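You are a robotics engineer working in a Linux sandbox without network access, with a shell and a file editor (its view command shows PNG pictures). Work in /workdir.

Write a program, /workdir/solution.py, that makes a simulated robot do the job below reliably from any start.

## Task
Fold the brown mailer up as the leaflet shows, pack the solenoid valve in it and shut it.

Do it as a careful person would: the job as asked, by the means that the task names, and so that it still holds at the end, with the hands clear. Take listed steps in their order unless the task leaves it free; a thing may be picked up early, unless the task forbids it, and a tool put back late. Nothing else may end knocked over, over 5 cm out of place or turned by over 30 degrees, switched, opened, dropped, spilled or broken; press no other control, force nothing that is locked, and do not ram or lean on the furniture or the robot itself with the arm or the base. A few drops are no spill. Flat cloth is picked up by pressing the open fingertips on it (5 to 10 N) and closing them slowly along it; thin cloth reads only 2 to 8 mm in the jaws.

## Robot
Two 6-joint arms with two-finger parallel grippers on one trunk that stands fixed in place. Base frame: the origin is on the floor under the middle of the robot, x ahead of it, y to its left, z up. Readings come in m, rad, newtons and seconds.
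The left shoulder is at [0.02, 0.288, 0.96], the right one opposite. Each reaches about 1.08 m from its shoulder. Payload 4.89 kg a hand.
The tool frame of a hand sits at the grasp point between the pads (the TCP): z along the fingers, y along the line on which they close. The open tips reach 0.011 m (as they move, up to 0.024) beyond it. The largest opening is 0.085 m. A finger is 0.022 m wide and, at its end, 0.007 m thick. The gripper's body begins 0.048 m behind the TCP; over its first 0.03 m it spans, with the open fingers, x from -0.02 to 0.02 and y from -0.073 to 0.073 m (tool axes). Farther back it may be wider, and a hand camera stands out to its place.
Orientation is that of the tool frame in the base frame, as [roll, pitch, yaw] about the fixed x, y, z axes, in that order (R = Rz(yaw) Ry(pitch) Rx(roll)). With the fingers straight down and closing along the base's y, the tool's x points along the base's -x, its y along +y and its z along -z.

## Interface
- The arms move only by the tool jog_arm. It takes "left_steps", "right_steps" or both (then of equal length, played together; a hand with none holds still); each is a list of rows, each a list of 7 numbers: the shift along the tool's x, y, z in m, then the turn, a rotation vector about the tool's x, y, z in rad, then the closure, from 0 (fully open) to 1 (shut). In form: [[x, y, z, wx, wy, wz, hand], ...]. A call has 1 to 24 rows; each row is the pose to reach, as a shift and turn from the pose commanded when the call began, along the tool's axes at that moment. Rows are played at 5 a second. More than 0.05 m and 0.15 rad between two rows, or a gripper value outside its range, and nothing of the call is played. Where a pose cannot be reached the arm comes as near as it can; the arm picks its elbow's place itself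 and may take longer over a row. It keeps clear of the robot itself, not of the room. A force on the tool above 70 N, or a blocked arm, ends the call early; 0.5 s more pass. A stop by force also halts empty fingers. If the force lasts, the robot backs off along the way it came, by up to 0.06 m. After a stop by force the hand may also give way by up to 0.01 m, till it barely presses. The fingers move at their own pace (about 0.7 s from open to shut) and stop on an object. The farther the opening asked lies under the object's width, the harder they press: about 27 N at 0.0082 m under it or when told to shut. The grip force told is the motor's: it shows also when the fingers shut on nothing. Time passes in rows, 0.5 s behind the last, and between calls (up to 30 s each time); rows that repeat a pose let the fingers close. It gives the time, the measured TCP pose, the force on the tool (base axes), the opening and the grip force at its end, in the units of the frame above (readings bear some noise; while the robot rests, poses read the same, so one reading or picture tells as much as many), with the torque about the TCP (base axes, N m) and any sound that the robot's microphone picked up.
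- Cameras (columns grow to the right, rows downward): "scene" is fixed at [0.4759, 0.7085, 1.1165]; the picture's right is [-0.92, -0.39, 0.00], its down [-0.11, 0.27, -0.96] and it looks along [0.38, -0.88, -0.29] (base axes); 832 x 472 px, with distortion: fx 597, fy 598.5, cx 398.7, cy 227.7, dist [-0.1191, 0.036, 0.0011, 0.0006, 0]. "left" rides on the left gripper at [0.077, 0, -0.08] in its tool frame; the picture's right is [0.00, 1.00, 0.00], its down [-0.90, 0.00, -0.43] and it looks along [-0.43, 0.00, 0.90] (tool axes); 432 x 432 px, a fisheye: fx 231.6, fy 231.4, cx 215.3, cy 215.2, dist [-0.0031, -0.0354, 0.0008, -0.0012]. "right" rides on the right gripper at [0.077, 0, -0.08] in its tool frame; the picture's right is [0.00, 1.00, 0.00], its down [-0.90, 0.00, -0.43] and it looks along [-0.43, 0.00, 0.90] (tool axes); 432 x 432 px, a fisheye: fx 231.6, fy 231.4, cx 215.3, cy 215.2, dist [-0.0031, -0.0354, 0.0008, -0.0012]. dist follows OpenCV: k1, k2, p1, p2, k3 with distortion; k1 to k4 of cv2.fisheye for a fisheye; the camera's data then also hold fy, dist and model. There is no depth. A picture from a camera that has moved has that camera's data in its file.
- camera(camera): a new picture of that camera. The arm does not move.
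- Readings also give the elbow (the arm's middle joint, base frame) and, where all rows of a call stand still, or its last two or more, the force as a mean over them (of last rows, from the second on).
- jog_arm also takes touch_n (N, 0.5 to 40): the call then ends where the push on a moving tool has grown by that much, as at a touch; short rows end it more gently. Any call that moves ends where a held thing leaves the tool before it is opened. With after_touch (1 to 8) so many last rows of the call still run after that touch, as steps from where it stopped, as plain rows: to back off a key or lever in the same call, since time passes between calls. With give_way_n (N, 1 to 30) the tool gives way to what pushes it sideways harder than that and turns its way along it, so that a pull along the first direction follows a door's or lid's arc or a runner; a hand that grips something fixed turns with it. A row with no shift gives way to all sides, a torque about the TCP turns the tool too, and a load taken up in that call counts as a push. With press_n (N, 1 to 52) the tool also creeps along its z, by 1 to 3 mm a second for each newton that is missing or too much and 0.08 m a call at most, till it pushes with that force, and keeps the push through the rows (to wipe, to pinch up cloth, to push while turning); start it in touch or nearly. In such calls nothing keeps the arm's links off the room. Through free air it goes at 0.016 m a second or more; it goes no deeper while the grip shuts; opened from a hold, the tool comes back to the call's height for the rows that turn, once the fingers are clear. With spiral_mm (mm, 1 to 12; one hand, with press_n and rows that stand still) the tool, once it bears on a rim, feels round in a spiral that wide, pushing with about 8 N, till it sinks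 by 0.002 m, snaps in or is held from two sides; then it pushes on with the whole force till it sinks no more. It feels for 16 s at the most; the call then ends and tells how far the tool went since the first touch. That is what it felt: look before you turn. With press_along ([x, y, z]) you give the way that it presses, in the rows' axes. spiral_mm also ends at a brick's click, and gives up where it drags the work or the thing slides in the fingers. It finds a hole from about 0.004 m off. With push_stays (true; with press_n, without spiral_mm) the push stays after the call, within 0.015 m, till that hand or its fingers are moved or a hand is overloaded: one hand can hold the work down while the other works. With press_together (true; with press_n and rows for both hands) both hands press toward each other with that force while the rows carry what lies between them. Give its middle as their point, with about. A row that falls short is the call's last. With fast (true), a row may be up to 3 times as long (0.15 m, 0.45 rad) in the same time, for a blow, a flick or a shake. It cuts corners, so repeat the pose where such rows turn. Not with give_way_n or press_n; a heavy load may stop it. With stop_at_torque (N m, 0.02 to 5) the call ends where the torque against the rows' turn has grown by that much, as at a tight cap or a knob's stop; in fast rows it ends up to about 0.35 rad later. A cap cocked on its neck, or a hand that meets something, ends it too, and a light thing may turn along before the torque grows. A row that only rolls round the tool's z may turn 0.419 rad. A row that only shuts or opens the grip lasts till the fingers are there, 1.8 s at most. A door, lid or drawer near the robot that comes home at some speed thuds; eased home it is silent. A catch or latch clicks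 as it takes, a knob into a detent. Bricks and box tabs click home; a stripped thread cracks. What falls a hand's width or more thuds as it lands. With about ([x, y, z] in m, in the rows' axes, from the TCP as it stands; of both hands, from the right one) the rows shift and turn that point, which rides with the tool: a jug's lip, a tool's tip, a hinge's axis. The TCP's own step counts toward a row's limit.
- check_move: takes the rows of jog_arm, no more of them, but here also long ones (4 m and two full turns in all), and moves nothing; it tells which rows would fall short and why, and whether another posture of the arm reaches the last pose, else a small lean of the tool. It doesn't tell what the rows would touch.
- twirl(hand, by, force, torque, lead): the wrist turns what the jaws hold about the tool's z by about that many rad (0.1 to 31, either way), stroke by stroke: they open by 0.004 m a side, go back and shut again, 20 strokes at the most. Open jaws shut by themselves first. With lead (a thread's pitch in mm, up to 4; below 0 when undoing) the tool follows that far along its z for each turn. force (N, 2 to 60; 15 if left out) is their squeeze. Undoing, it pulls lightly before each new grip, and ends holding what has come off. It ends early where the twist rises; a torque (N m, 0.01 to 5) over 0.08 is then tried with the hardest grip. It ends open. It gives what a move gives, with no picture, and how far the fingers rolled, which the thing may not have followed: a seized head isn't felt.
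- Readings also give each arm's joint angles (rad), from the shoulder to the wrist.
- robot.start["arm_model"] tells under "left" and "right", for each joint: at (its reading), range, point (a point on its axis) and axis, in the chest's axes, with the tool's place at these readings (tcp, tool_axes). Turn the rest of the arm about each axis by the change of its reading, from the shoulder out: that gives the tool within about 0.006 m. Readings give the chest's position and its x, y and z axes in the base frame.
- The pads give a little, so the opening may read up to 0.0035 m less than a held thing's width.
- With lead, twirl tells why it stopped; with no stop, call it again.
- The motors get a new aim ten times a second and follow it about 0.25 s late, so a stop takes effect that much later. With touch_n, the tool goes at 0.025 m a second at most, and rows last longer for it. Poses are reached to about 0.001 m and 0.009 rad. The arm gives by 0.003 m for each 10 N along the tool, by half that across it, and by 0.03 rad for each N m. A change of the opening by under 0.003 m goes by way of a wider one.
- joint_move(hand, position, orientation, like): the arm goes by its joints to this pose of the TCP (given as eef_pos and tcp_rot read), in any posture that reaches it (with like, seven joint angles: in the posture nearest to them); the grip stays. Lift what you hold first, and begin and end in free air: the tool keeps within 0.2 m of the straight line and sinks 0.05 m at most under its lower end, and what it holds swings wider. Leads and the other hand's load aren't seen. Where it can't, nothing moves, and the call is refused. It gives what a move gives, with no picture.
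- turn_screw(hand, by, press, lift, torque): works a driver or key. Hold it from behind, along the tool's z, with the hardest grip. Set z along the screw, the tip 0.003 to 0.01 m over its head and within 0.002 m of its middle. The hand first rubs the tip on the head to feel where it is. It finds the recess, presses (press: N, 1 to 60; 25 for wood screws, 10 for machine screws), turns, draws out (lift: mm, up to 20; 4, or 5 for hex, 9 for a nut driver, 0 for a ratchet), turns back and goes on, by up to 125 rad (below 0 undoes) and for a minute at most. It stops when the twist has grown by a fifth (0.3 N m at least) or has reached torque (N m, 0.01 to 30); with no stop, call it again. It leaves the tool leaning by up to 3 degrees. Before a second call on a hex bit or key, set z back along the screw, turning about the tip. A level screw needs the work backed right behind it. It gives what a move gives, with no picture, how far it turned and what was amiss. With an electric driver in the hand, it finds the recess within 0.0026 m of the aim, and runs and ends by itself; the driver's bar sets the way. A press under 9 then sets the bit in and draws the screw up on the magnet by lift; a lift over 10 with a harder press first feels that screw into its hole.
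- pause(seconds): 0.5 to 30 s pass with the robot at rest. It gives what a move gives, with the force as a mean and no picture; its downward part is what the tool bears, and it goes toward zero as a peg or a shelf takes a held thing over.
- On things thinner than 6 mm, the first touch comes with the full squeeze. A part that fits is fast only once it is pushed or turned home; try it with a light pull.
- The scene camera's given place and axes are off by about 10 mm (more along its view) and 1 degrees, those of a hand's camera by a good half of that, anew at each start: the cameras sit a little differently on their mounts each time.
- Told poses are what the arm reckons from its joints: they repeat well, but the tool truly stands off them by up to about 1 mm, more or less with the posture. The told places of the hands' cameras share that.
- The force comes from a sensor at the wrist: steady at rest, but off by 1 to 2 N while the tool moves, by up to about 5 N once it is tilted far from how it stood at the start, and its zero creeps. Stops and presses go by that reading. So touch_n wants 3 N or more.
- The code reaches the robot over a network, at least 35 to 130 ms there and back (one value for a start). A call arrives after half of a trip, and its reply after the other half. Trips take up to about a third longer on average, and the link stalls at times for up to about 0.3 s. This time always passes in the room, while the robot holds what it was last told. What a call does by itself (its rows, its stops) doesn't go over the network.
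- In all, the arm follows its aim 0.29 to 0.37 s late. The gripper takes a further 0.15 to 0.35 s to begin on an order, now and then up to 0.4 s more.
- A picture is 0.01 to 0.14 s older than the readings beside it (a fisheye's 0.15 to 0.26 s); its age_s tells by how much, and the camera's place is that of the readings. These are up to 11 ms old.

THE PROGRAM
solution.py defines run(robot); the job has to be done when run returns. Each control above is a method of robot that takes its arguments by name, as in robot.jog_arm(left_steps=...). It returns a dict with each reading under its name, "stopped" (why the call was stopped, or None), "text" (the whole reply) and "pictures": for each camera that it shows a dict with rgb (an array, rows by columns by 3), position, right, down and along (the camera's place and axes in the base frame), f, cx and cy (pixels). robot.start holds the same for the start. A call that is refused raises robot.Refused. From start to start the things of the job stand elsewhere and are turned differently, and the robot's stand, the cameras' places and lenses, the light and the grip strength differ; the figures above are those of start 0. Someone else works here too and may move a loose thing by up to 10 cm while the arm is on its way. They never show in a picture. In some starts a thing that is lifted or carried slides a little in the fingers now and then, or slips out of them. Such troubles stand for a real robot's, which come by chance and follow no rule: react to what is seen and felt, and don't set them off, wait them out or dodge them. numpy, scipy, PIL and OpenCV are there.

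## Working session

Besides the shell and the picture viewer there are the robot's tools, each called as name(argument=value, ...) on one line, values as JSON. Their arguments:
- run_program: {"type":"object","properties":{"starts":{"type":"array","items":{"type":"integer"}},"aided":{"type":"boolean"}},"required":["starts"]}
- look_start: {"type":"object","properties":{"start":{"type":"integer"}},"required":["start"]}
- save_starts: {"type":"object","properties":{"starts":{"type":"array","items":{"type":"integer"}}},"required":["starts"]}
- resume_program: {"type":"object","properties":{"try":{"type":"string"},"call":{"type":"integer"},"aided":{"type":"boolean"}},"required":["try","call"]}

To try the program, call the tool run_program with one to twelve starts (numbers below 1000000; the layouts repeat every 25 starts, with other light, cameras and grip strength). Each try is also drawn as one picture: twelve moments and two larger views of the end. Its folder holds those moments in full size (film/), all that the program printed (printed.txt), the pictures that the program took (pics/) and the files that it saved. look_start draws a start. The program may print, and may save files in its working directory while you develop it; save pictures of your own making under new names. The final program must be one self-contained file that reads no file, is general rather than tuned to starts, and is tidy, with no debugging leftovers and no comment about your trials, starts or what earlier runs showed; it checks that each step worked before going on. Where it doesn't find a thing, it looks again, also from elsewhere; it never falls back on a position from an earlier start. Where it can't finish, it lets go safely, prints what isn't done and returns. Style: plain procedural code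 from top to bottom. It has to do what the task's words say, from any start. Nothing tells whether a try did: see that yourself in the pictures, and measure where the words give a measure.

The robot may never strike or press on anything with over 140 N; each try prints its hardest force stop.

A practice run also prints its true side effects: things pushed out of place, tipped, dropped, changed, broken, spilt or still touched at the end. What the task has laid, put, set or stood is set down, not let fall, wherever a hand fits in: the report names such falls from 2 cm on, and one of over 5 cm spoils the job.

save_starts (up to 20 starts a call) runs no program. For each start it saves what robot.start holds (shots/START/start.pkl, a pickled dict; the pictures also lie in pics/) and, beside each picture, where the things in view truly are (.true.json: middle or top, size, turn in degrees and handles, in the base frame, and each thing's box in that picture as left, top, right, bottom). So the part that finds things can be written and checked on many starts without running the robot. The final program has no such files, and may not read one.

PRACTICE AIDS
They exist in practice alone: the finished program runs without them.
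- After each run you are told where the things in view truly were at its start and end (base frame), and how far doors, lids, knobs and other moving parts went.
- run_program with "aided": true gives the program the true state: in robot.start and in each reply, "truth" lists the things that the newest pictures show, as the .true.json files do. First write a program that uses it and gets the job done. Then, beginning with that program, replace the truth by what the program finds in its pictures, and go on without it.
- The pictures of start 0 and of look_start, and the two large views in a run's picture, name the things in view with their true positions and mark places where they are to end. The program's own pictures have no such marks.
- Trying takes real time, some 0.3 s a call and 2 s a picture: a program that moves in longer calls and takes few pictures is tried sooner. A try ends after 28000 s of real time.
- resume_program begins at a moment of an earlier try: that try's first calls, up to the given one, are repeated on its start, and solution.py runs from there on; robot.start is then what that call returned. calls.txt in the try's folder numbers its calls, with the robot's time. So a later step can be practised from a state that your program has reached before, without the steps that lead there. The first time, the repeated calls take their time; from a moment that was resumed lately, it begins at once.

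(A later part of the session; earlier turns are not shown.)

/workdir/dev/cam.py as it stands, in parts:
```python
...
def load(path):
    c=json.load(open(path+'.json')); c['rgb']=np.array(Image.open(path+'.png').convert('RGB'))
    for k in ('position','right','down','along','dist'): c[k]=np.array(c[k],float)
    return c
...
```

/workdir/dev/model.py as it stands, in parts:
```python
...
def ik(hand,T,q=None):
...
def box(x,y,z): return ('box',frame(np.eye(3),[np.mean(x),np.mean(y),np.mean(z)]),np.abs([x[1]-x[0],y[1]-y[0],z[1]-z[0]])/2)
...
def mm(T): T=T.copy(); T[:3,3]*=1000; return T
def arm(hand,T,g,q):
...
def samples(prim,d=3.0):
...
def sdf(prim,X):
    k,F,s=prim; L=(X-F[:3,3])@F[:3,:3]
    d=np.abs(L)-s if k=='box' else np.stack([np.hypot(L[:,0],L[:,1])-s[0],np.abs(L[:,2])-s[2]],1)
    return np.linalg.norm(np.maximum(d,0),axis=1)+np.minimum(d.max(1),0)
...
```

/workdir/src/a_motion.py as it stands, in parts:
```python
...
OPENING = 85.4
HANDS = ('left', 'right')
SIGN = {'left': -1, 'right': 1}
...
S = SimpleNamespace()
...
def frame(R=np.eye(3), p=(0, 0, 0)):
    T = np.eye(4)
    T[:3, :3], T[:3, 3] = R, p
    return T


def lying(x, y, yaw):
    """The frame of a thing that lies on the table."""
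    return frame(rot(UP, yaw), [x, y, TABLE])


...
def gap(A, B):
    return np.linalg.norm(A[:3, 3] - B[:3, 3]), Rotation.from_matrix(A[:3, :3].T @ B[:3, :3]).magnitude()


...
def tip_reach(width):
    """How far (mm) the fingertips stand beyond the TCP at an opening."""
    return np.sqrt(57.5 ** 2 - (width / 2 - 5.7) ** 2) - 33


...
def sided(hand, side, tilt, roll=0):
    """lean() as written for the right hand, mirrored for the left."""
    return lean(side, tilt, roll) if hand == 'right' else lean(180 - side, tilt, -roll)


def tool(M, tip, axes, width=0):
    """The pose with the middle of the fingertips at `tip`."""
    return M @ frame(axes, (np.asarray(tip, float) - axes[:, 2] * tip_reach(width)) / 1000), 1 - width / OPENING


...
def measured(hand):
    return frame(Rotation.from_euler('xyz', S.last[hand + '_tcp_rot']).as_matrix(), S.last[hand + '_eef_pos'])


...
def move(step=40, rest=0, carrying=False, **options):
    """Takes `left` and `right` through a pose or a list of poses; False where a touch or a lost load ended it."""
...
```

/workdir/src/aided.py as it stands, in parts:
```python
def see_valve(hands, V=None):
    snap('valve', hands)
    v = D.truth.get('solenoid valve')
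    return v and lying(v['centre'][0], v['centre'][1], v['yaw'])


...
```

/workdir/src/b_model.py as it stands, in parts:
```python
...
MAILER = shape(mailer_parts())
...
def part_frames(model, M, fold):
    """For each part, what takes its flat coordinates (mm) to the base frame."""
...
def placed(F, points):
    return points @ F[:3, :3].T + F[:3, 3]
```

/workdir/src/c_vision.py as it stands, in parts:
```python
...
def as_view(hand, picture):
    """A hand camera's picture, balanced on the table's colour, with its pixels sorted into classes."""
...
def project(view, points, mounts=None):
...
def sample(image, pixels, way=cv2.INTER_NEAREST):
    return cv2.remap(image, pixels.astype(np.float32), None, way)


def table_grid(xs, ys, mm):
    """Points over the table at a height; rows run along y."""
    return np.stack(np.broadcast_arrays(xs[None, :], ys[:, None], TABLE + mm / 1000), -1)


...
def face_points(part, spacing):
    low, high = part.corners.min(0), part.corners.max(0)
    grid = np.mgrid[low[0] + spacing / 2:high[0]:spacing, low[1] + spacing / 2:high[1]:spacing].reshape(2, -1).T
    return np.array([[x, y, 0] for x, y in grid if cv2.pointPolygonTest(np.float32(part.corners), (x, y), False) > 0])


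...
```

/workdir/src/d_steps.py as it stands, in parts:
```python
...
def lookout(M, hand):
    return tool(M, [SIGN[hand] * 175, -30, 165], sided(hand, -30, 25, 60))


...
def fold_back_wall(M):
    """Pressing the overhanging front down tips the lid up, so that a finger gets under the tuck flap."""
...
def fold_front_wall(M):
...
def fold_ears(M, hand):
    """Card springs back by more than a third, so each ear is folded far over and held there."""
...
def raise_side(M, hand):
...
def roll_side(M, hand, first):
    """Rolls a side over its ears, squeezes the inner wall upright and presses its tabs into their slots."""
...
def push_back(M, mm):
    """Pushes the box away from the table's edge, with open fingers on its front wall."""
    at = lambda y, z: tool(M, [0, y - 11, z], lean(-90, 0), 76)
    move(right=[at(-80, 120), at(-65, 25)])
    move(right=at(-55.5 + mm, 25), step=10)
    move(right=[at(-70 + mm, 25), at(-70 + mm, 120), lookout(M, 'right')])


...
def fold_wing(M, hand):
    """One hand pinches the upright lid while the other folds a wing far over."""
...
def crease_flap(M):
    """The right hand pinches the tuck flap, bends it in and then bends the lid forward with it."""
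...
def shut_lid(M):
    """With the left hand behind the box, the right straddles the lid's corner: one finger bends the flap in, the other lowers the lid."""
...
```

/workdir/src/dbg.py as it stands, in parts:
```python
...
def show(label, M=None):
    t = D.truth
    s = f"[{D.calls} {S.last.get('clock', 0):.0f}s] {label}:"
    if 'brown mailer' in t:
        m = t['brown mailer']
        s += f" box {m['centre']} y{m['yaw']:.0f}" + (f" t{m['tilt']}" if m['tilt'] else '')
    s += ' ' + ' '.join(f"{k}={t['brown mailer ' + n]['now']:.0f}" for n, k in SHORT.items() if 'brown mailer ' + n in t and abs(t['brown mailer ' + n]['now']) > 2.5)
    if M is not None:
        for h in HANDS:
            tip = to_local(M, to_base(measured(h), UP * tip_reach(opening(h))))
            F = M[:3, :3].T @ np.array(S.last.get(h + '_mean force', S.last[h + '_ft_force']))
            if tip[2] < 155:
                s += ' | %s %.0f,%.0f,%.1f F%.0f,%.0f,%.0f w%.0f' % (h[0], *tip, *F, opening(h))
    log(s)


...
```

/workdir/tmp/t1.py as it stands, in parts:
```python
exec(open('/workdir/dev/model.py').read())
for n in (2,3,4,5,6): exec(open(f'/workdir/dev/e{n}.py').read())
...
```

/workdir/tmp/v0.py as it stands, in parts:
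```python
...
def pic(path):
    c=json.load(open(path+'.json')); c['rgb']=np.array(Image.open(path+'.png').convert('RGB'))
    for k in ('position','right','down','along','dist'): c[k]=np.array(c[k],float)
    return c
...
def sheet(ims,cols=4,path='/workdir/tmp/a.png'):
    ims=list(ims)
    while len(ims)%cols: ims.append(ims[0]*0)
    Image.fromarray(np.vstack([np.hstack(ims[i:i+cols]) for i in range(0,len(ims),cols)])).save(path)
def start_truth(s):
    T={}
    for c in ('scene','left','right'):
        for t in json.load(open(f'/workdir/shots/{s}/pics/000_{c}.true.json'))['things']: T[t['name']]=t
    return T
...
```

```bash
cd /workdir && cat dev/model.py tmp/v0.py tmp/v2.py mk.sh lg.sh last.sh; cat tmp/edges.py tmp/edge.py | head -80
```

```text
import pickle, numpy as np, cv2
from PIL import Image
exec(open('/workdir/dev/base.py').read()); exec(open('/workdir/dev/card.py').read())
AM = pickle.load(open('/workdir/shots/0/start.pkl','rb'))['arm_model']
J=[0,1,3,4,5,6]
def fk(hand,q):
    m=AM[hand]; T=np.eye(4); pts=[]; axs=[]
    for k,j in enumerate(J):
        p=np.array(m['point'][j])+[0,0,.96]; a=unit(m['axis'][j])
        pts.append(T[:3,:3]@p+T[:3,3]); axs.append(T[:3,:3]@a)
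        R=Rot.from_rotvec(a*(q[k]-m['at'][j])).as_matrix()
        T=T@frame(R,p-R@p)
    A=Rot.from_matrix(np.array(m['tool_axes']).T).as_matrix()
    return T@frame(A,np.array(m['tcp'])+[0,0,.96]),np.array(pts),np.array(axs)
def home(hand): return np.array(AM[hand]['at'])[J]
def ik(hand,T,q=None):
    q=home(hand) if q is None else q.copy(); rg=np.array(AM[hand]['range'])[J]
    for it in range(80):
        F,p,a=fk(hand,q)
        e=np.r_[T[:3,3]-F[:3,3],0.3*Rot.from_matrix(T[:3,:3]@F[:3,:3].T).as_rotvec()]
        if np.linalg.norm(e)<1e-4: break
        Jm=np.vstack([np.cross(a,F[:3,3]-p).T,0.3*a.T])
        d=Jm.T@np.linalg.solve(Jm@Jm.T+1e-4*np.eye(6),e)
        q=np.clip(q+d*min(1,0.25/np.abs(d).max()),rg[:,0],rg[:,1])
    return q,np.linalg.norm(e)
def box(x,y,z): return ('box',frame(np.eye(3),[np.mean(x),np.mean(y),np.mean(z)]),np.abs([x[1]-x[0],y[1]-y[0],z[1]-z[0]])/2)
def bar(a,b,hx,t):
    a=np.array([0,*a]);b=np.array([0,*b]);z=unit(b-a);x=np.array([1.,0,0])
    return ('box',frame(np.column_stack([x,np.cross(z,x),z]),(a+b)/2),np.array([hx,t,np.linalg.norm(b-a)/2+t*0.6]))
def gripper(g):
    h=42.7*(1-g); t=tip_reach(g)*1000; P={}
    th=np.arctan2(37,44)-np.arctan2(h-5.7,t-11+44)
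    for s,n in((1,'+'),(-1,'-')):
        P['pad'+n]=box((-11,11),(s*h,s*(h+7.5)),(t-37.5,t))
        P['back'+n]=box((-7.5,7.5),(s*(h+7.5),s*(h+13.5)),(t-42,t-6))
        P['knuckle'+n]=bar((s*(h+9),t-44.5),(s*(h+25.5),t-51),13.5,6)
        P['spring'+n]=bar((s*13.2,-77),(s*(h+7.5),t-44.5),18,6)
        P['coupler'+n]=bar((s*(h+25.5),t-51),(s*(30.6+31.5*np.cos(th)+4.1*np.sin(th)),-83+31.5*np.sin(th)-4.1*np.cos(th)),13.5,7)
    P['palm']=box((-20,20),(-28,28),(-78,-48)); P['body']=box((-30,30),(-42,42),(-100,-72))
    P['cyl']=('cyl',frame(np.eye(3),[0,0,-195]),np.array([40,40,100]))
    c=frame(rot([0,1,0],-25.5),[84,0,-94]); P['camera']=('box',c,np.array([16,16,16]))
    P['strut']=('box',frame(rot([0,1,0],-28),[55,0,-115]),np.array([28,5,5]))
    P['bbox']=box((-56,-37),(-20,20),(-125,-85))
    return P
def cyl(a,b,r):
    z=unit(b-a);x=unit(np.cross(z,[0.3,0.5,0.81]))
    return ('cyl',frame(np.column_stack([x,np.cross(z,x),z]),(a+b)/2),np.array([r,r,np.linalg.norm(b-a)/2]))
def mm(T): T=T.copy(); T[:3,3]*=1000; return T
def arm(hand,T,g,q):
    P={n:(k,mm(T)@F,s) for n,(k,F,s) in gripper(g).items()}
    _,p,a=fk(hand,q); p=p*1000
    w=p[5]+unit(p[5]-mm(T)[:3,3])*100
    P['w2']=cyl(w,p[4]+unit(p[4]-w)*55,40)
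    P['w1']=cyl(p[4],p[3]+unit(p[3]-p[4])*58,42)
    P['fore']=cyl(p[3],p[2],43)
    P['upper']=cyl(p[2]+a[1]*0+ (p[1]-p[2])@a[1]*a[1],p[1],58)
    return P
def samples(prim,d=3.0):
    k,F,s=prim
    if k=='box':
        d=d if s.max()<32 else 6
        g=[np.linspace(-v,v,max(2,int(2*v/d)+1)) for v in s]; X=np.stack(np.meshgrid(*g,indexing='ij'),-1).reshape(-1,3)
        X=X[(np.abs(np.abs(X)-s)<1e-6).any(1)]
    else:
        t=np.linspace(0,2*np.pi,24,endpoint=False); z=np.linspace(-s[2],s[2],int(s[2]/6)+2)
        X=np.array([[s[0]*np.cos(a),s[0]*np.sin(a),b] for a in t for b in z]+[[0,0,s[2]],[0,0,-s[2]]])
    return X@F[:3,:3].T+F[:3,3]
def sdf(prim,X):
    k,F,s=prim; L=(X-F[:3,3])@F[:3,:3]
    d=np.abs(L)-s if k=='box' else np.stack([np.hypot(L[:,0],L[:,1])-s[0],np.abs(L[:,2])-s[2]],1)
    return np.linalg.norm(np.maximum(d,0),axis=1)+np.minimum(d.max(1),0)
_PS={}
def panel_points(n):
    if n not in _PS:
        o=np.array(PANELS[n][3],np.float32); lo,hi=o.min(0),o.max(0)
        G=np.stack(np.meshgrid(np.arange(lo[0],hi[0],3),np.arange(lo[1],hi[1],3)),-1).reshape(-1,2)
        G=[p for p in G if cv2.pointPolygonTest(o,(float(p[0]),float(p[1])),False)>=0]
        for a,b in zip(o,np.roll(o,1,0)): G+=list(np.linspace(a,b,int(np.linalg.norm(a-b)/2)+2))
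        _PS[n]=np.c_[np.array(G),np.zeros(len(G))]
    return _PS[n]
Q={h:home(h) for h in HANDS}
def check(M,edge,fold,left=None,right=None,label='',near=8,quiet=False):
    arms={}; out=[]
    for h,p in zip(HANDS,(left,right)):
        if p is None: continue
        q,e=ik(h,p[0],Q[h])
        if e>2e-3: q,e=ik(h,p[0])
        Q[h]=q; arms[h]=arm(h,p[0],p[1],q)
        if e>1e-3: out.append(f'{h[0]} UNREACH {e*1000:.0f} q{np.round(q,1)}')
        elif q[2]<0.35 or abs(np.sin(q[4]))<0.3 or abs(q[5])>2.9 or q[3]<-1 or q[3]>4.6: out.append(f'{h[0]} limit q{np.round(q,2)}')
        low=[]
        for n,pr in arms[h].items():
            X=samples(pr); d=sdf(box((edge*1000,1400),(-900,900),(710,740)),X).min(); low.append((d,n))
        d,n=min(low)
        if d<near and not n.startswith('pad'): out.append(f'{h[0]}:{n}-table {d:.0f}')
        elif d<1: out.append(f'{h[0]}:{n}-table {d:.0f}')
        for pn,F in panel_frames(fold).items():
            F=mm(M)@F; X=panel_points(pn)@F[:3,:3].T+F[:3,3]
            d,n=min((sdf(pr,X).min()-1.5,n) for n,pr in arms[h].items() if np.linalg.norm(pr[1][:3,3]-X.mean(0))<np.linalg.norm(pr[2])+150 or n=='pad+')
            if d<near: out.append(f'{h[0]}:{n}~{pn} {d:.0f}')
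    if len(arms)==2:
        XS={n:samples(p) for n,p in arms['left'].items()}
        d,a,b=min((sdf(pb,XS[a]).min(),a,b) for a,pa in arms['left'].items() for b,pb in arms['right'].items() if np.linalg.norm(pa[1][:3,3]-pb[1][:3,3])<np.linalg.norm(pa[2])+np.linalg.norm(pb[2])+80 or a==b=='cyl')
        out.append(f'HANDS {d:.0f} ({a},{b})' if d<40 else '')
    if not quiet: print(label,' | '.join(o for o in out if o))
    return arms
def draw(M,edge,fold,arms,az=-60,el=25,size=(480,400),scale=0.9,at=(0,20,90)):
    Mi=np.linalg.inv(mm(M)); faces=[]
    for n,F in panel_frames(fold).items():
        o=np.c_[np.array(PANELS[n][3]),np.zeros(len(PANELS[n][3]))]; faces.append((o@F[:3,:3].T+F[:3,3],(200,150,90)))
    for h,P in arms.items():
        for n,(k,F,s) in P.items():
            if n=='upper': continue
            F=Mi@F; col=(90,110,160) if h=='left' else (150,90,110)
            if k=='box':
                for i in range(3):
                    for sg in(-1,1):
                        c=np.zeros((4,3));c[:,i]=sg;c[:,(i+1)%3]=[-1,1,1,-1];c[:,(i+2)%3]=[-1,-1,1,1]
                        faces.append(((c*s)@F[:3,:3].T+F[:3,3],col))
            else:
                t=np.linspace(0,2*np.pi,13);r=np.c_[np.cos(t),np.sin(t),0*t]
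                for i in range(12): faces.append(((np.array([r[i]+[0,0,1],r[i+1]+[0,0,1],r[i+1]-[0,0,1],r[i]-[0,0,1]])*s)@F[:3,:3].T+F[:3,3],col))
                for sg in(-1,1): faces.append((((r[:12]+[0,0,sg])*s)@F[:3,:3].T+F[:3,3],col))
    t=np.array([[edge*1000,-400,739.5,1],[edge*1000,400,739.5,1],[1050,400,739.5,1],[1050,-400,739.5,1]])@Mi.T; faces.append((t[:,:3],(110,170,170)))
    a,e=np.radians([az,el]); v=np.array([np.cos(e)*np.cos(a),np.cos(e)*np.sin(a),np.sin(e)]); r=unit(np.cross([0,0,1],v)); u=np.cross(v,r)
    W,H=size; im=np.full((H,W,3),255,np.uint8); Z=np.full((H,W),-1e9); yy,xx=np.mgrid[:H,:W]
    for P,col in faces:
        P=P-at; q=np.c_[P@r*scale+W/2,H/2-P@u*scale,P@v]; n=sum(np.cross(q[i]-q[0],q[i+1]-q[0]) for i in range(1,len(q)-1))
        if abs(n[2])<1e-6: continue
        m=np.zeros((H,W),np.uint8); pts=np.round(q[:,:2]).astype(np.int32); cv2.fillPoly(m,[pts],1); cv2.polylines(m,[pts],True,2)
        i=np.nonzero(m); z=np.clip(q[0,2]-(n[0]*(i[1]-q[0,0])+n[1]*(i[0]-q[0,1]))/n[2],q[:,2].min(),q[:,2].max()); k=z>Z[i]; i=(i[0][k],i[1][k])
        Z[i]=z[k]; im[i]=(np.array(col)*(0.6+0.4*abs(unit(n)@unit([0.3,-0.5,1]))))[None]*np.where(m[i]==2,0.55,1)[:,None]
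    return im
def sheet(ims,cols=3,path='/workdir/tmp/a.png'):
    while len(ims)%cols: ims.append(ims[0]*0)
    Image.fromarray(np.vstack([np.hstack(ims[i:i+cols]) for i in range(0,len(ims),cols)])).save(path)
def place(edge,over,y=0.0):
    """mailer frame with the table edge at mailer Y=over (mm)"""
    return frame(rot([0,0,1],-90),[edge-over/1000,y,TABLE])
def aim(az,tilt,roll=0):
    """tool axes z,y: hand stands towards az (deg, 0=+X, -90=front), tilted from upright; roll 0 = camera on the low side"""
    R=rot([0,0,1],az)@rot([0,1,0],tilt)@np.array([[1,0,0],[0,-1,0],[0,0,-1.]])@rot([0,0,1],roll)
    return R[:,2],R[:,1]
def cloud(folds,skip=()):
    X=[]
    for fold in folds:
        for pn,F in panel_frames(fold).items():
            if pn not in skip: X.append(panel_points(pn)[::2]@F[:3,:3].T+F[:3,3])
    return np.vstack(X)
_G={}
def clear(T,g,X,skip=('pad+','pad-','back+','back-')):
    """T in the mailer's frame"""
    if g not in _G: _G[g]=gripper(g)
    L=(X-T[:3,3]*1000)@T[:3,:3]
    return min((sdf(p,L).min()-1.5,n) for n,p in _G[g].items() if n not in skip)
I4=np.eye(4)
import pickle,json
from PIL import Image
for f in ('a_motion','b_model','c_vision'): exec(open(f'/workdir/src/{f}.py').read())
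S.mounts={h:np.zeros(6) for h in HANDS}
def pic(path):
    c=json.load(open(path+'.json')); c['rgb']=np.array(Image.open(path+'.png').convert('RGB'))
    for k in ('position','right','down','along','dist'): c[k]=np.array(c[k],float)
    return c
PAL=np.array([[0,0,0],[0,150,160],[90,60,120],[230,170,60]],np.uint8)
def sheet(ims,cols=4,path='/workdir/tmp/a.png'):
    ims=list(ims)
    while len(ims)%cols: ims.append(ims[0]*0)
    Image.fromarray(np.vstack([np.hstack(ims[i:i+cols]) for i in range(0,len(ims),cols)])).save(path)
def start_truth(s):
    T={}
    for c in ('scene','left','right'):
        for t in json.load(open(f'/workdir/shots/{s}/pics/000_{c}.true.json'))['things']: T[t['name']]=t
    return T
def overlay(p,view,model,M,fold,k=2):
    im=cv2.resize(p['rgb'],None,fx=k,fy=k,interpolation=cv2.INTER_CUBIC)
    F=part_frames(model,M,fold)
    for n,part in model.items():
        q=(project(view,placed(F[n],part.rim+UP*part.thick/2))+0.5)*k-0.5
        cv2.polylines(im,[np.int32(q*16)],True,(255,0,255),1,cv2.LINE_AA,4)
    return im
exec(open('/workdir/tmp/v0.py').read())
import time
out={}
for s in range(25):
    ps=[pic(f'shots/{s}/pics/000_{h}') for h in HANDS]; vs=[as_view(h,p) for h,p in zip(HANDS,ps)]
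    m=start_truth(s)['brown mailer']; t0=time.time()
    S.mounts={h:np.zeros(6) for h in HANDS}
    sc,M=search_mailer(vs,{},np.arange(0.5,1.05,0.005),np.arange(-0.45,0.45,0.005),range(0,360,5)); t1=time.time()
    M2,_,n=fit(vs,MAILER,M,{},{},calibrate=True)
    e=table_edge(vs)
    print(s,'%.2f'%sc,np.round((M[:2,3]-m['centre'][:2])*1000),round(wrap(yaw_of(M)-m['yaw'])),np.round((M2[:2,3]-m['centre'][:2])*1000,1),'%.1f'%wrap(yaw_of(M2)-m['yaw']),n,e and round(e,3),'%.1f %.1f'%(t1-t0,time.time()-t1))
#!/bin/bash
cd /workdir; cat dev/base.py > solution.py; for f in "$@"; do echo >> solution.py; echo >> solution.py; cat dev/$f.py >> solution.py; done; python3 -m py_compile solution.py
#!/bin/bash
cd $(/workdir/last.sh); pwd; sed 's/ Lt=1 / /; s/ Rt=1 / /; s/ w0.0//g; s/ 0.741\]/]/; s/ t0 / /' log.txt | cut -c1-${1:-230}; ls pics | grep png | tr '\n' ' '
#!/bin/bash
ls -d /workdir/runs/*/ | sort | tail -${1:-1} | head -1
exec(open('/workdir/dev/cam.py').read())
out={}
for s in range(25):
    es=[]
    for n in ('left','right'):
        c=load(f'shots/{s}/pics/000_{n}')
        xs=np.arange(0.48,0.75,0.001); ys=np.arange(-0.35,0.4,0.01)
        a=plane(c,[0,0,.740],[1,0,0],[0,1,0],xs,ys).astype(float)
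        t=(a[...,0]-a[...,1])/(a[...,0]+a[...,1]+1)<-0.08
        es.append(np.median(xs[np.argmax(t,1)]))
    j=json.load(open(f'shots/{s}/pics/000_left.true.json'))+json.load(open(f'shots/{s}/pics/000_right.true.json'))+json.load(open(f'shots/{s}/pics/000_scene.true.json'))
    m=[t for t in j if t['name']=='brown mailer'][0]
    print(s,np.round(es,3),m['centre']); out[tuple(m['centre'][:2])]=round(float(np.mean(es)),3)
open('src/edges.py','w').write('\n\nEDGES = '+repr(out)+'\n')
import sys; sys.path.insert(0,'/workdir/dev')
from cam import *
ims=[]
for s in (7,):
  for h in ('left','right','scene'):
    c=load(f'/workdir/shots/{s}/pics/000_{h}')
    xs=np.arange(0.5,0.75,0.001); ys=np.arange(0.3,-0.5,-0.001)
    im=plane(c,[0,0,.74],[0,1,0],[1,0,0],ys,xs).astype(float)
    teal=(im[...,2]-im[...,0])
    for j in (100,250,400,550,700):
        col=teal[:,j-10:j+10].mean(1); print(h,round(ys[j],2),xs[np.argmax(np.diff(cv2.GaussianBlur(col,(1,5),1).ravel())[:140])])
```

View /workdir/start0/pics/000_scene.png

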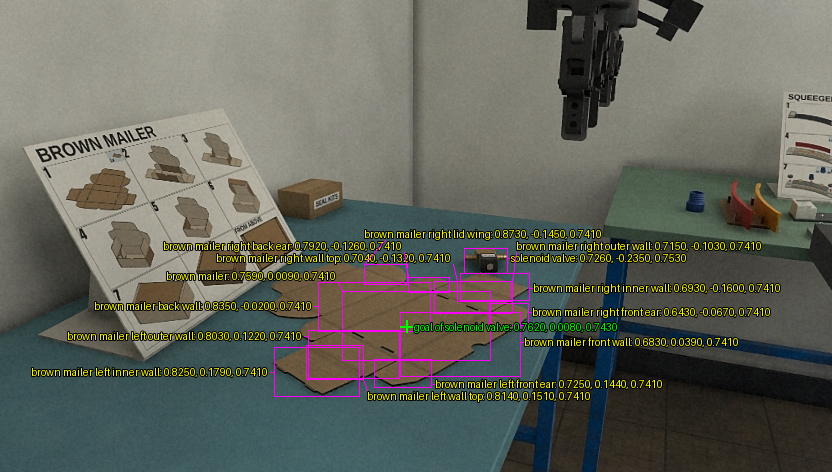

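```bash
cd /workdir && cat > build.sh <<'EOF'
#!/bin/bash
# usage: build.sh RUNFILE...   (development build with dbg.py)
cd /workdir; cat src/a_motion.py src/b_model.py src/c_vision.py src/d_steps.py > solution.py
for f in "$@"; do cat src/$f.py >> solution.py; done; python3 -m py_compile solution.py
EOF
chmod +x build.sh
cat > tmp/fake.py <<'EOF'
# kinematic stand-in: reach, joint limits, hand-hand and hand-table clearance
import pickle, numpy as np, cv2, sys
from scipy.spatial.transform import Rotation as Rot
for f in ('a_motion','b_model','c_vision','d_steps'): exec(open(f'/workdir/src/{f}.py').read())
_src=open('/workdir/dev/model.py').read()
_src=_src[_src.index("AM = "):_src.index("_PS={}")].replace("t=tip_reach(g)*1000","t=tip_reach(OPENING*(1-g))").replace("def mm(","def _mm(").replace("mm(T)@","_mm(T)@").replace("-mm(T)","-_mm(T)").replace("J=[0,1,3,4,5,6]","JJ=[0,1,3,4,5,6]").replace("(J)","(JJ)").replace("[J]","[JJ]")
exec(_src)
_GS={}
def card_cloud(M,fold):
    out={}
    for n,F in part_frames(MAILER,M,fold).items():
        if n not in _GS: _GS[n]=np.vstack([face_points(MAILER[n],4),MAILER[n].rim])
        out[n]=placed(F,_GS[n])*1000
    return out
class Fake:
    def __init__(s,start=7):
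        st=pickle.load(open(f'/workdir/shots/{start}/start.pkl','rb')); s.start=dict(st,text='',stopped=None)
        s.q={h:np.array(st[h+'_joint angles'])[JJ] for h in HANDS}
        s.T={h:frame(Rot.from_euler('xyz',st[h+'_tcp_rot']).as_matrix(),st[h+'_eef_pos']) for h in HANDS}; s.g={h:0 for h in HANDS}
        s.label='';s.n=0;s.clock=0;s.edge=0.6;s.card=None;s.verbose=False;s.bad=0
    def read(s):
        r=dict(text='',stopped=None,clock=s.clock)
        for h in HANDS:
            r[h+'_eef_pos']=s.T[h][:3,3]; r[h+'_tcp_rot']=Rot.from_matrix(s.T[h][:3,:3]).as_euler('xyz'); r[h+'_width']=getattr(s,'held',None) or (1-s.g[h])*OPENING/1000; r[h+'_ft_force']=np.zeros(3); r[h+'_joint angles']=s.q[h]
        return r
    def pause(s,seconds): s.clock+=seconds; return s.read()
    def jog_arm(s,**kw):
        s.n+=1; steps={h:kw[h+'_steps'] for h in HANDS if h+'_steps' in kw}; T0=dict(s.T); msgs={}
        n=len(next(iter(steps.values()))); s.clock+=0.2*n+0.7
        def say(k,v,t):
            if k not in msgs or v<msgs[k][0]: msgs[k]=v,t
        for i in range(n):
            for h,rows in steps.items():
                r=rows[i]; T=T0[h]@frame(Rot.from_rotvec(r[3:6]).as_matrix(),r[:3]); d=gap(T,s.T[h])
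                if d[0]>0.05 or d[1]>0.15: say(h+'step',0,f'{h[0]} STEP {d}')
                s.T[h]=T; s.g[h]=r[6]; q,e=ik(h,T,s.q[h]); s.q[h]=q
                if e>1e-3: say(h+'reach',-e,f'{h[0]} UNREACH {e*1000:.0f} row{i} q{np.round(q,1)}')
                elif q[2]<0.3 or abs(np.sin(q[4]))<0.3 or abs(q[5])>2.9 or q[3]<-1 or q[3]>4.6: say(h+'lim',0,f'{h[0]} limit row{i} q{np.round(q,2)}')
            if i%2 and i<n-1: continue
            A={h:arm(h,s.T[h],round(s.g[h],2),s.q[h]) for h in HANDS}
            X={h:{n_:samples(p,6) for n_,p in A[h].items()} for h in HANDS}
            for h in steps:
                d,nm=min((sdf(box((s.edge*1000,1400),(-900,900),(710,740)),x).min(),n_) for n_,x in X[h].items() if not n_.startswith(('pad','back')))
                if d<6: say(h+'table',d,f'{h[0]}:{nm}-table {d:.0f} row{i}')
                if s.card is not None:
                    for pn,C in s.card.items():
                        d,nm=min((sdf(p,C).min()-1.5,n_) for n_,p in A[h].items() if n_=='pad+' or np.linalg.norm(p[1][:3,3]-C.mean(0))<np.linalg.norm(p[2])+130)
                        if d<s.near: say(h+pn,d,f'{h[0]}:{nm}~{pn} {d:.0f} r{i}')
            d,a,b=min((sdf(pb,X['left'][a]).min(),a,b) for a,pa in A['left'].items() for b,pb in A['right'].items() if a==b=='cyl' or np.linalg.norm(pa[1][:3,3]-pb[1][:3,3])<np.linalg.norm(pa[2])+np.linalg.norm(pb[2])+40)
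            if d<25: say('hands',d,f'HANDS {d:.0f} ({a},{b}) row{i}')
        if msgs:
            s.bad+=1
            import traceback
            where=[f'{f.name}:{f.lineno}' for f in traceback.extract_stack() if f.name not in('<module>','move','jog_arm')]
            print(s.label,s.n,' '.join(where),' | '.join(t for _,t in msgs.values()))
        return s.read()
def note(): pass
def show(*a): pass
def log(*a): pass
def begin(start=7,edge=0.6):
    S.robot=Fake(start); S.robot.edge=S.edge=edge; S.last=S.robot.read(); S.clicks=0; S.robot.near=3
    S.aim={h:(measured(h),0) for h in HANDS}; return S.robot
EOF
cat > tmp/f1.py <<'EOF'
exec(open('/workdir/tmp/fake.py').read())
edge=float(sys.argv[1]); R=begin(7,edge)
M=lying(edge+0.030,0,-90)
def survey(l):
    move(**{h: lookout(M, h) for h in HANDS}, rest=1)
    move(**{h: tool(M, [SIGN[h] * 165, 10, 190], sided(h, 0, 28, 0)) for h in HANDS}, rest=1)
    move(**{h: lookout(M, h) for h in HANDS}); print('--',l,round(R.clock))
survey('flat')
fold_back_wall(M); survey('back'); fold_front_wall(M); survey('front')
for h in HANDS: fold_ears(M,h); survey('ears')
for h in HANDS: raise_side(M,h); survey('side')
for h in HANDS: roll_side(M,h,h=='left'); survey('roll')
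push_back(M,35); M=lying(edge+0.065,0,-90); survey('tray')
for h in HANDS: fold_wing(M,h); survey('wing')
crease_flap(M); survey('flap'); shut_lid(M); survey('shut')
EOF
(time python3 tmp/f1.py 0.55 > tmp/o1.txt 2>&1) 2>&1 | grep real & python3 tmp/f1.py 0.68 > tmp/o2.txt 2>&1; wait; cut -c1-220 tmp/o1.txt; echo; cut -c1-220 tmp/o2.txt
```

```text
real	0m15.100s
-- flat 8
-- back 43
-- front 69
-- ears 105
-- ears 140
-- side 165
-- side 190
-- roll 232
-- roll 264
-- tray 277
-- wing 305
-- wing 332
 125 crease_flap:323 HANDS 14 (coupler-,bbox) row12
 126 crease_flap:326 HANDS 23 (coupler-,bbox) row0
-- flap 367
 138 shut_lid:345 HANDS 21 (coupler-,coupler-) row5
 139 shut_lid:346 press:186 HANDS 21 (coupler-,coupler-) row0
 140 shut_lid:349 let_go:191 HANDS 24 (coupler-,coupler-) row0
-- shut 400

-- flat 8
 4 fold_back_wall:62 l limit row14 q[-0.06  1.45  0.28  1.4   0.56  1.19]
 6 fold_back_wall:65 l limit row0 q[-0.03  1.51  0.23  1.46  0.55  1.23]
-- back 43
-- front 69
-- ears 105
-- ears 140
-- side 165
-- side 190
-- roll 232
-- roll 264
-- tray 277
-- wing 305
-- wing 333
 125 crease_flap:323 HANDS 14 (coupler-,bbox) row12
 126 crease_flap:326 HANDS 23 (coupler-,bbox) row0
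-- flap 367
 138 shut_lid:345 HANDS 21 (coupler-,coupler-) row5
 139 shut_lid:346 press:186 HANDS 21 (coupler-,coupler-) row0
 140 shut_lid:349 let_go:191 HANDS 24 (coupler-,coupler-) row0
-- shut 400
```

```bash
cd /workdir && cat > tmp/f2.py <<'EOF'
exec(open('/workdir/tmp/fake.py').read())
edge=0.6; R=begin(7,edge)
M=lying(edge+0.030,0,-90); fold={}
_move=move; calls=[]
def step(label,fn,after,first=1,last=1):
    global move
    q,T,g,aim,lastr=dict(R.q),dict(R.T),dict(R.g),dict(S.aim),S.last
    n=[0]
    def counting(**k): n[0]+=1; return True if S.aim.update({h:(k[h][-1] if isinstance(k[h],list) else k[h]) for h in HANDS if h in k}) else True
    move=counting; fn(); total=n[0]
    S.aim=aim; n[0]=0
    A,B=card_cloud(M,fold),card_cloud(M,{**fold,**after})
    def checked(**k):
        n[0]+=1; R.card=A if n[0]<=first else B if n[0]>total-last else None
        return _move(**k)
    move=checked; R.label=label; fn(); move=_move; fold.update(after); R.card=B; R.label='survey'
    move(**{h: lookout(M, h) for h in HANDS}, rest=1)
    move(**{h: tool(M, [SIGN[h] * 165, 10, 190], sided(h, 0, 28, 0)) for h in HANDS}, rest=1)
    move(**{h: lookout(M, h) for h in HANDS}); R.card=None
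move(**{h: lookout(M, h) for h in HANDS}); R.near=10
step('back',lambda:fold_back_wall(M),{'back wall':75})
step('front',lambda:fold_front_wall(M),{'front wall':76})
for h in HANDS: step('ears',lambda:fold_ears(M,h),{h+' front ear':89,h+' back ear':89,'front wall':70,'back wall':72})
for h in HANDS: step('side',lambda:raise_side(M,h),{h+' outer wall':46})
for h in HANDS: step('roll',lambda:roll_side(M,h,h=='left'),{h+' outer wall':89,h+' wall top':92,h+' inner wall':88,'front wall':88,'back wall':88})
step('push',lambda:push_back(M,0),{})
for h in HANDS: step('wing',lambda:fold_wing(M,h),{h+' wing':93})
step('flap',lambda:crease_flap(M),{'lid':24,'tuck flap':54,'back wall':91})
step('shut',lambda:shut_lid(M),{'lid':91,'tuck flap':90})
EOF
python3 tmp/f2.py | sed 's/step:[0-9]* <lambda>:[0-9]* //; s/checked:[0-9]* //' | cut -c1-260
```

```text
back 2 fold_back_wall:62 r:pad-~front wall 2 r15
front 14 fold_front_wall:84 r:pad-~base 3 r10
ears 23 fold_ears:114 r:pad-~base 3 r5
ears 34 fold_ears:114 l:pad+~base 4 r5 | l:coupler+~left front ear -2 r5 | l:coupler+~left back ear 2 r5
side 45 raise_side:139 r:pad-~base 3 r9 | r:coupler-~right front ear -2 r9 | r:coupler-~right back ear 2 r9
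side 54 raise_side:139 l:pad+~base 4 r9 | l:coupler+~left front ear -2 r9 | l:coupler+~left back ear 2 r9 | l:coupler+~left wall top 8 r9 | l:coupler+~left inner wall 8 r9
roll 63 roll_side:186 hold_ears:167 r:pad+~right front ear 5 r14 | r:pad-~right back ear 5 r14
roll 83 roll_side:188 l:pad+~left outer wall 3 r4 | l:pad+~left wall top 1 r4 | l:pad+~left inner wall 2 r4
push 98 push_back:211 r:spring+~front wall 6 r7
push 100 push_back:213 r:spring+~front wall 9 r0
wing 104 fold_wing:287 r:palm~tuck flap 3 r16
wing 108 fold_wing:295 r:pad-~lid 2 r0 | r:pad-~tuck flap 1 r0
wing 112 fold_wing:287 l:palm~tuck flap 3 r16
wing 116 fold_wing:295 l:pad+~lid 2 r0 | l:pad+~tuck flap 1 r0
flap 120 crease_flap:319 l:pad+~left front ear 5 r16 | l:pad+~left outer wall 1 r16 | l:pad+~left wall top 1 r16 | l:pad+~left inner wall 4 r16 | r:pad-~tuck flap 7 r16
flap 123 crease_flap:323 HANDS 14 (coupler-,bbox) row12
flap 124 crease_flap:326 HANDS 23 (coupler-,bbox) row0
flap 129 crease_flap:332 r:pad+~tuck flap 8 r10
shut 133 shut_lid:341 l:pad-~back wall 8 r18 | l:back-~lid 9 r18
shut 136 shut_lid:345 HANDS 21 (coupler-,coupler-) row5
shut 137 shut_lid:346 press:186 HANDS 21 (coupler-,coupler-) row0
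shut 138 shut_lid:349 let_go:191 HANDS 24 (coupler-,coupler-) row0
shut 139 shut_lid:350 l:pad-~back wall -1 r0 | l:back-~lid 0 r0
```

```bash
cd /workdir && cat dev/e3.py dev/e4.py | head -170
```

```text
UP = np.array([0, 0, 1.0])
SIGN = {'left': -1, 'right': 1}
OTHER = {'left': 'right', 'right': 'left'}


def sided(h, side, tilt, roll=0):
    """lean() written for the right hand, mirrored for the left."""
    return lean(side, tilt, roll) if h == 'right' else lean(180 - side, tilt, -roll)


def holder_at(M, h, z, y=10):
    return touch(M, [SIGN[h] * 35, y, z], UP, *sided(h, -20, 30, 70))


def front_at(M, a):
    b = np.radians(a)
    u, n = np.array([0, -np.cos(b), np.sin(b)]), np.array([0, np.sin(b), np.cos(b)])
    r, d = np.interp(a, [0, 40, 100, 140], [36, 38, 42, 42]), np.interp(a, [0, 40, 100, 140], [23, 13, 9, 2])
    return tool(M, np.array([-40, -54, 1.5]) + u * r - n * d, *lean(-90, 50), 1)


def front_wall(M):
    let_go('right')
    move(left=[tool(M, [-190, 20, 90], *lean(180, 30, -90), 1), tool(M, [-120, -130, 50], *lean(-90, 50), 1), tool(M, [-40, -135, -25], *lean(-90, 50), 1)],
         right=[touch(M, [10, -10, 40], UP, *lean(-90, 55)), holder_at(M, 'right', 45, 0), holder_at(M, 'right', 6, 18)])
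    press('right', 30)
    look('scene')
    M = true_frame()
    show('held', M)
    move(left=front_at(M, -3))
    for a0, a1 in ((10, 40), (50, 90), (100, 141)):
        move(left=[front_at(M, a) for a in range(a0, a1, 10)] + [front_at(M, a1)])
    wait(4)
    show('front', M)
    move(left=[front_at(M, a) for a in range(130, 59, -10)] + [tool(M, [-100, -110, 50], *lean(-90, 50), 1)])
    show('front done', M)


def ear_at(M, h, back, wall, e, clear=0):
    s, t = SIGN[h], 1 if back else -1
    a, b = np.radians([wall, e])
    u, n, x = np.array([0, t * np.cos(a), np.sin(a)]), np.array([0, -t * np.sin(a), np.cos(a)]), np.array([s, 0, 0])
    out = x * np.sin(b) - n * np.cos(b)
    p = np.array([s * 90, t * 54, 1.5]) + u * 18 + (x * np.cos(b) + n * np.sin(b)) * 33 + out * (1.5 + clear)
    if back:
        side, tilt = np.interp(e, [0, 60, 110, 155], [15, 0, -40, -70]), np.interp(e, [0, 60, 110, 155], [45, 42, 30, 22])
    else:
        side, tilt = np.interp(e, [0, 60, 110, 155], [-50, -20, 0, 20]), np.interp(e, [0, 60, 110, 155], [25, 22, 18, 10])
    return touch(M, p, out, *sided(h, side, tilt, 90 + side))


def raised(pose, mm):
    return frame(np.eye(3), [0, 0, mm / 1000]) @ pose[0], pose[1]


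def drawn(pose, mm):
    return pose[0] @ frame(np.eye(3), [0, 0, -mm / 1000]), pose[1]


def ears(M, h):
    for back in (1, 0):
        at = lambda e, c=0: ear_at(M, h, back, 78, e, c)
        move(**{h: [tool(M, [SIGN[h] * 200, 0, 90], *sided(h, 0, 30, 90), 1)] * back + [drawn(at(0, 12), 70), at(0, 12)]})
        for e0, e1 in ((0, 45), (60, 90), (105, 162)):
            move(**{h: [at(e) for e in range(e0, e1, 15)] + [at(e1)]})
        wait(4)
        move(**{h: [at(e) for e in range(140, 79, -15)] + [drawn(at(80), 70)]})
        show('ear done', M, [h])


def side_lift_at(M, h, a):
    s, b = SIGN[h], np.radians(a)
    u, n = np.array([s * np.cos(b), 0, np.sin(b)]), np.array([-s * np.sin(b), 0, np.cos(b)])
    d = np.interp(a, [0, 45, 90], [23, 22, 16])
    y = np.interp(a, [0, 20, 60], [-44, -44, -35])
    return tool(M, np.array([s * 93.2, y, 1.5]) + u * 45 - n * d, *sided(h, np.interp(a, [0, 90], [-90, -70]), 55), 1)


def side_up(M, h):
    s = SIGN[h]
    move(**{h: [tool(M, [s * 138, -90, 40], *lean(-90, 55), 1), tool(M, [s * 138, -80, -28], *lean(-90, 55), 1), tool(M, [s * 138, -44, -28], *lean(-90, 55), 1)]})
    for a0, a1 in ((0, 40), (50, 90)):
        move(**{h: [side_lift_at(M, h, a) for a in range(a0, a1, 10)] + [side_lift_at(M, h, a1)]})
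    wait(4)
    move(**{h: [side_lift_at(M, h, a) for a in (80, 70, 60, 50, 40)] + [drawn(side_lift_at(M, h, 40), 60)]})
    show('side up', M, [h])


def jaws(M, h, xi, z, tilt, w):
    """Inner fingertip's pad edge at distance xi from the middle and height z."""
    s = SIGN[h]
    Z, Y = (rot([1, 0, 0], 8) @ v for v in sided(h, 0, tilt, 90))
    out = np.array([s * np.cos(np.radians(tilt)), 0, -np.sin(np.radians(tilt))])
    return tool(M, np.array([s * xi, 0, z]) + out * w / 2, Z, Y, 1 - w / 85.4)


ROLL = [(190, 62, 60, 48), (163, 70, 60, 48), (148, 84, 55, 48), (128, 94, 50, 48), (107, 96, 45, 48), (90, 94, 40, 48), (74, 88, 35, 48), (60, 78, 30, 48), (50, 64, 25, 48), (48, 50, 15, 48), (49, 36, 5, 48), (50, 22, 0, 46)]


def roll(M, h):
    move(**{h: [tool(M, [SIGN[h] * 220, -40, 90], *sided(h, -20, 55, 70), 1), jaws(M, h, *ROLL[0])]})
    move(**{h: [jaws(M, h, *k) for k in ROLL[1:]]}, step=0.01)
    show('rolled', M, [h])
    move(**{h: [jaws(M, h, 96 - w, 21, 0, w) for w in (38, 30, 22, 15)] + [jaws(M, h, 90, 21, 0, 0)]}, rest=3)
    show('squeezed', M, [h])
    move(**{h: [jaws(M, h, 75, 21, 0, 30)] * 3 + [jaws(M, h, 75, 70, 0, 30), roof_at(M, h, 70)]}, rest=3)
    show('let go', M, [h])
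    move(**{h: roof_at(M, h, 59)})
    press(h, 20)
    show('roof', M, [h])


def roof_at(M, h, z):
    return touch(M, [SIGN[h] * 83, 0, z], UP, *(rot([1, 0, 0], 8) @ v for v in sided(h, 0, 10, 90)))


def swap(M, h):
    """h takes the hold over"""
    o = OTHER[h]
    let_go(o, 60)
    move(**{o: [tool(M, [SIGN[o] * 120, -20, 110], *sided(o, -20, 30, 70), 1), tool(M, [SIGN[o] * 190, -40, 110], *sided(o, -20, 30, 70), 1)],
            h: [raised(hold(h), 30), holder_at(M, h, 100, 0), holder_at(M, h, 6, 5)]})
    press(h, 25)
    look('scene')
    show('swapped', M)
    return true_frame()


def on_ears(M, h):
    s = SIGN[h]
    at = lambda z, w: tool(M, [s * 90, 0, z], *sided(h, 0, 0, 0), 1 - w / 85.4)
    let_go(h, 70)
    move(**{h: [at(100, 42), at(62, 42)]}, rest=1)
    show('over ears', M, [h])
    for z, w in ((54, 42), (50, 32), (46, 22), (43, 12)):
        move(**{h: at(z, w)}, rest=1)
        show('ears %d' % z, M, [h])
    press(h, 20)
    show('ears pressed', M, [h])
    look('scene')
```

```bash
cd /workdir && cat > tmp/l2.py <<'EOF'
exec(open('/workdir/tmp/v0.py').read())
ims=[]
xs=np.arange(1.25,0.45,-0.003); ys=np.arange(0.5,-0.7,-0.003)
for s in range(25):
    T=start_truth(s); ps=[pic(f'shots/{s}/pics/000_{h}') for h in HANDS]; vs=[as_view(h,p) for h,p in zip(HANDS,ps)]
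    G=table_grid(xs,ys,0).transpose(1,0,2)
    a,b=[sample(p['rgb'],project(v,G),cv2.INTER_LINEAR) for p,v in zip(ps,vs)]
    mid=(ps[0]['position'][1]+ps[1]['position'][1])/2
    im=np.where((ys>mid)[None,:,None],a,b).copy()
    cv2.putText(im,str(s),(5,20),0,0.7,(255,255,255),2)
    ims.append(im); m,v=T['brown mailer'],T['solenoid valve']
    print(s,m['centre'][:2],round(m['yaw']),v['centre'][:2],round(v['yaw']),[ (k[:7],np.round(t['centre'][:2],2).tolist()) for k,t in T.items() if 'leaf' in k and 'centre' in t][:1])
sheet(ims,5)
EOF
python3 tmp/l2.py
```

```text
0 [0.759, 0.009] -111 [0.726, -0.235] 26 []
1 [0.726, -0.041] -89 [0.801, -0.371] 144 []
2 [0.773, -0.018] -94 [0.949, -0.243] 119 []
3 [0.78, 0.001] -49 [0.833, -0.332] 167 []
4 [0.789, -0.03] 35 [0.903, -0.323] 88 []
5 [0.745, 0.013] -48 [0.851, -0.205] -155 []
6 [0.727, 0.037] -63 [0.938, -0.218] 97 []
7 [0.755, -0.081] -88 [0.885, -0.391] -27 []
8 [0.751, 0.125] -102 [0.817, -0.196] 111 []
9 [0.655, -0.272] -88 [0.911, -0.48] 37 []
10 [0.742, -0.13] -94 [0.853, -0.309] 85 []
11 [0.838, 0.088] 56 [0.88, -0.205] 122 []
12 [0.741, 0.023] -53 [0.68, -0.246] 28 []
13 [0.775, 0.063] -61 [0.668, -0.236] 152 []
14 [0.747, 0.035] -114 [0.732, -0.276] 86 []
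15 [0.848, -0.051] 136 [0.919, -0.31] 30 []
16 [0.736, 0.031] -127 [0.747, -0.278] 33 []
17 [0.768, -0.116] -131 [0.753, -0.321] 45 []
18 [0.767, 0.062] -95 [0.727, -0.349] -165 []
19 [0.808, 0.161] -138 [0.864, -0.204] 111 []
20 [0.707, 0.059] -68 [0.829, -0.222] -43 []
21 [0.771, 0.131] -99 [0.97, -0.105] -163 []
22 [0.784, -0.099] -24 [0.823, -0.304] 131 []
23 [0.789, -0.123] 32 [0.818, -0.279] 75 []
24 [0.729, 0.024] -108 [0.853, -0.187] -175 []
```

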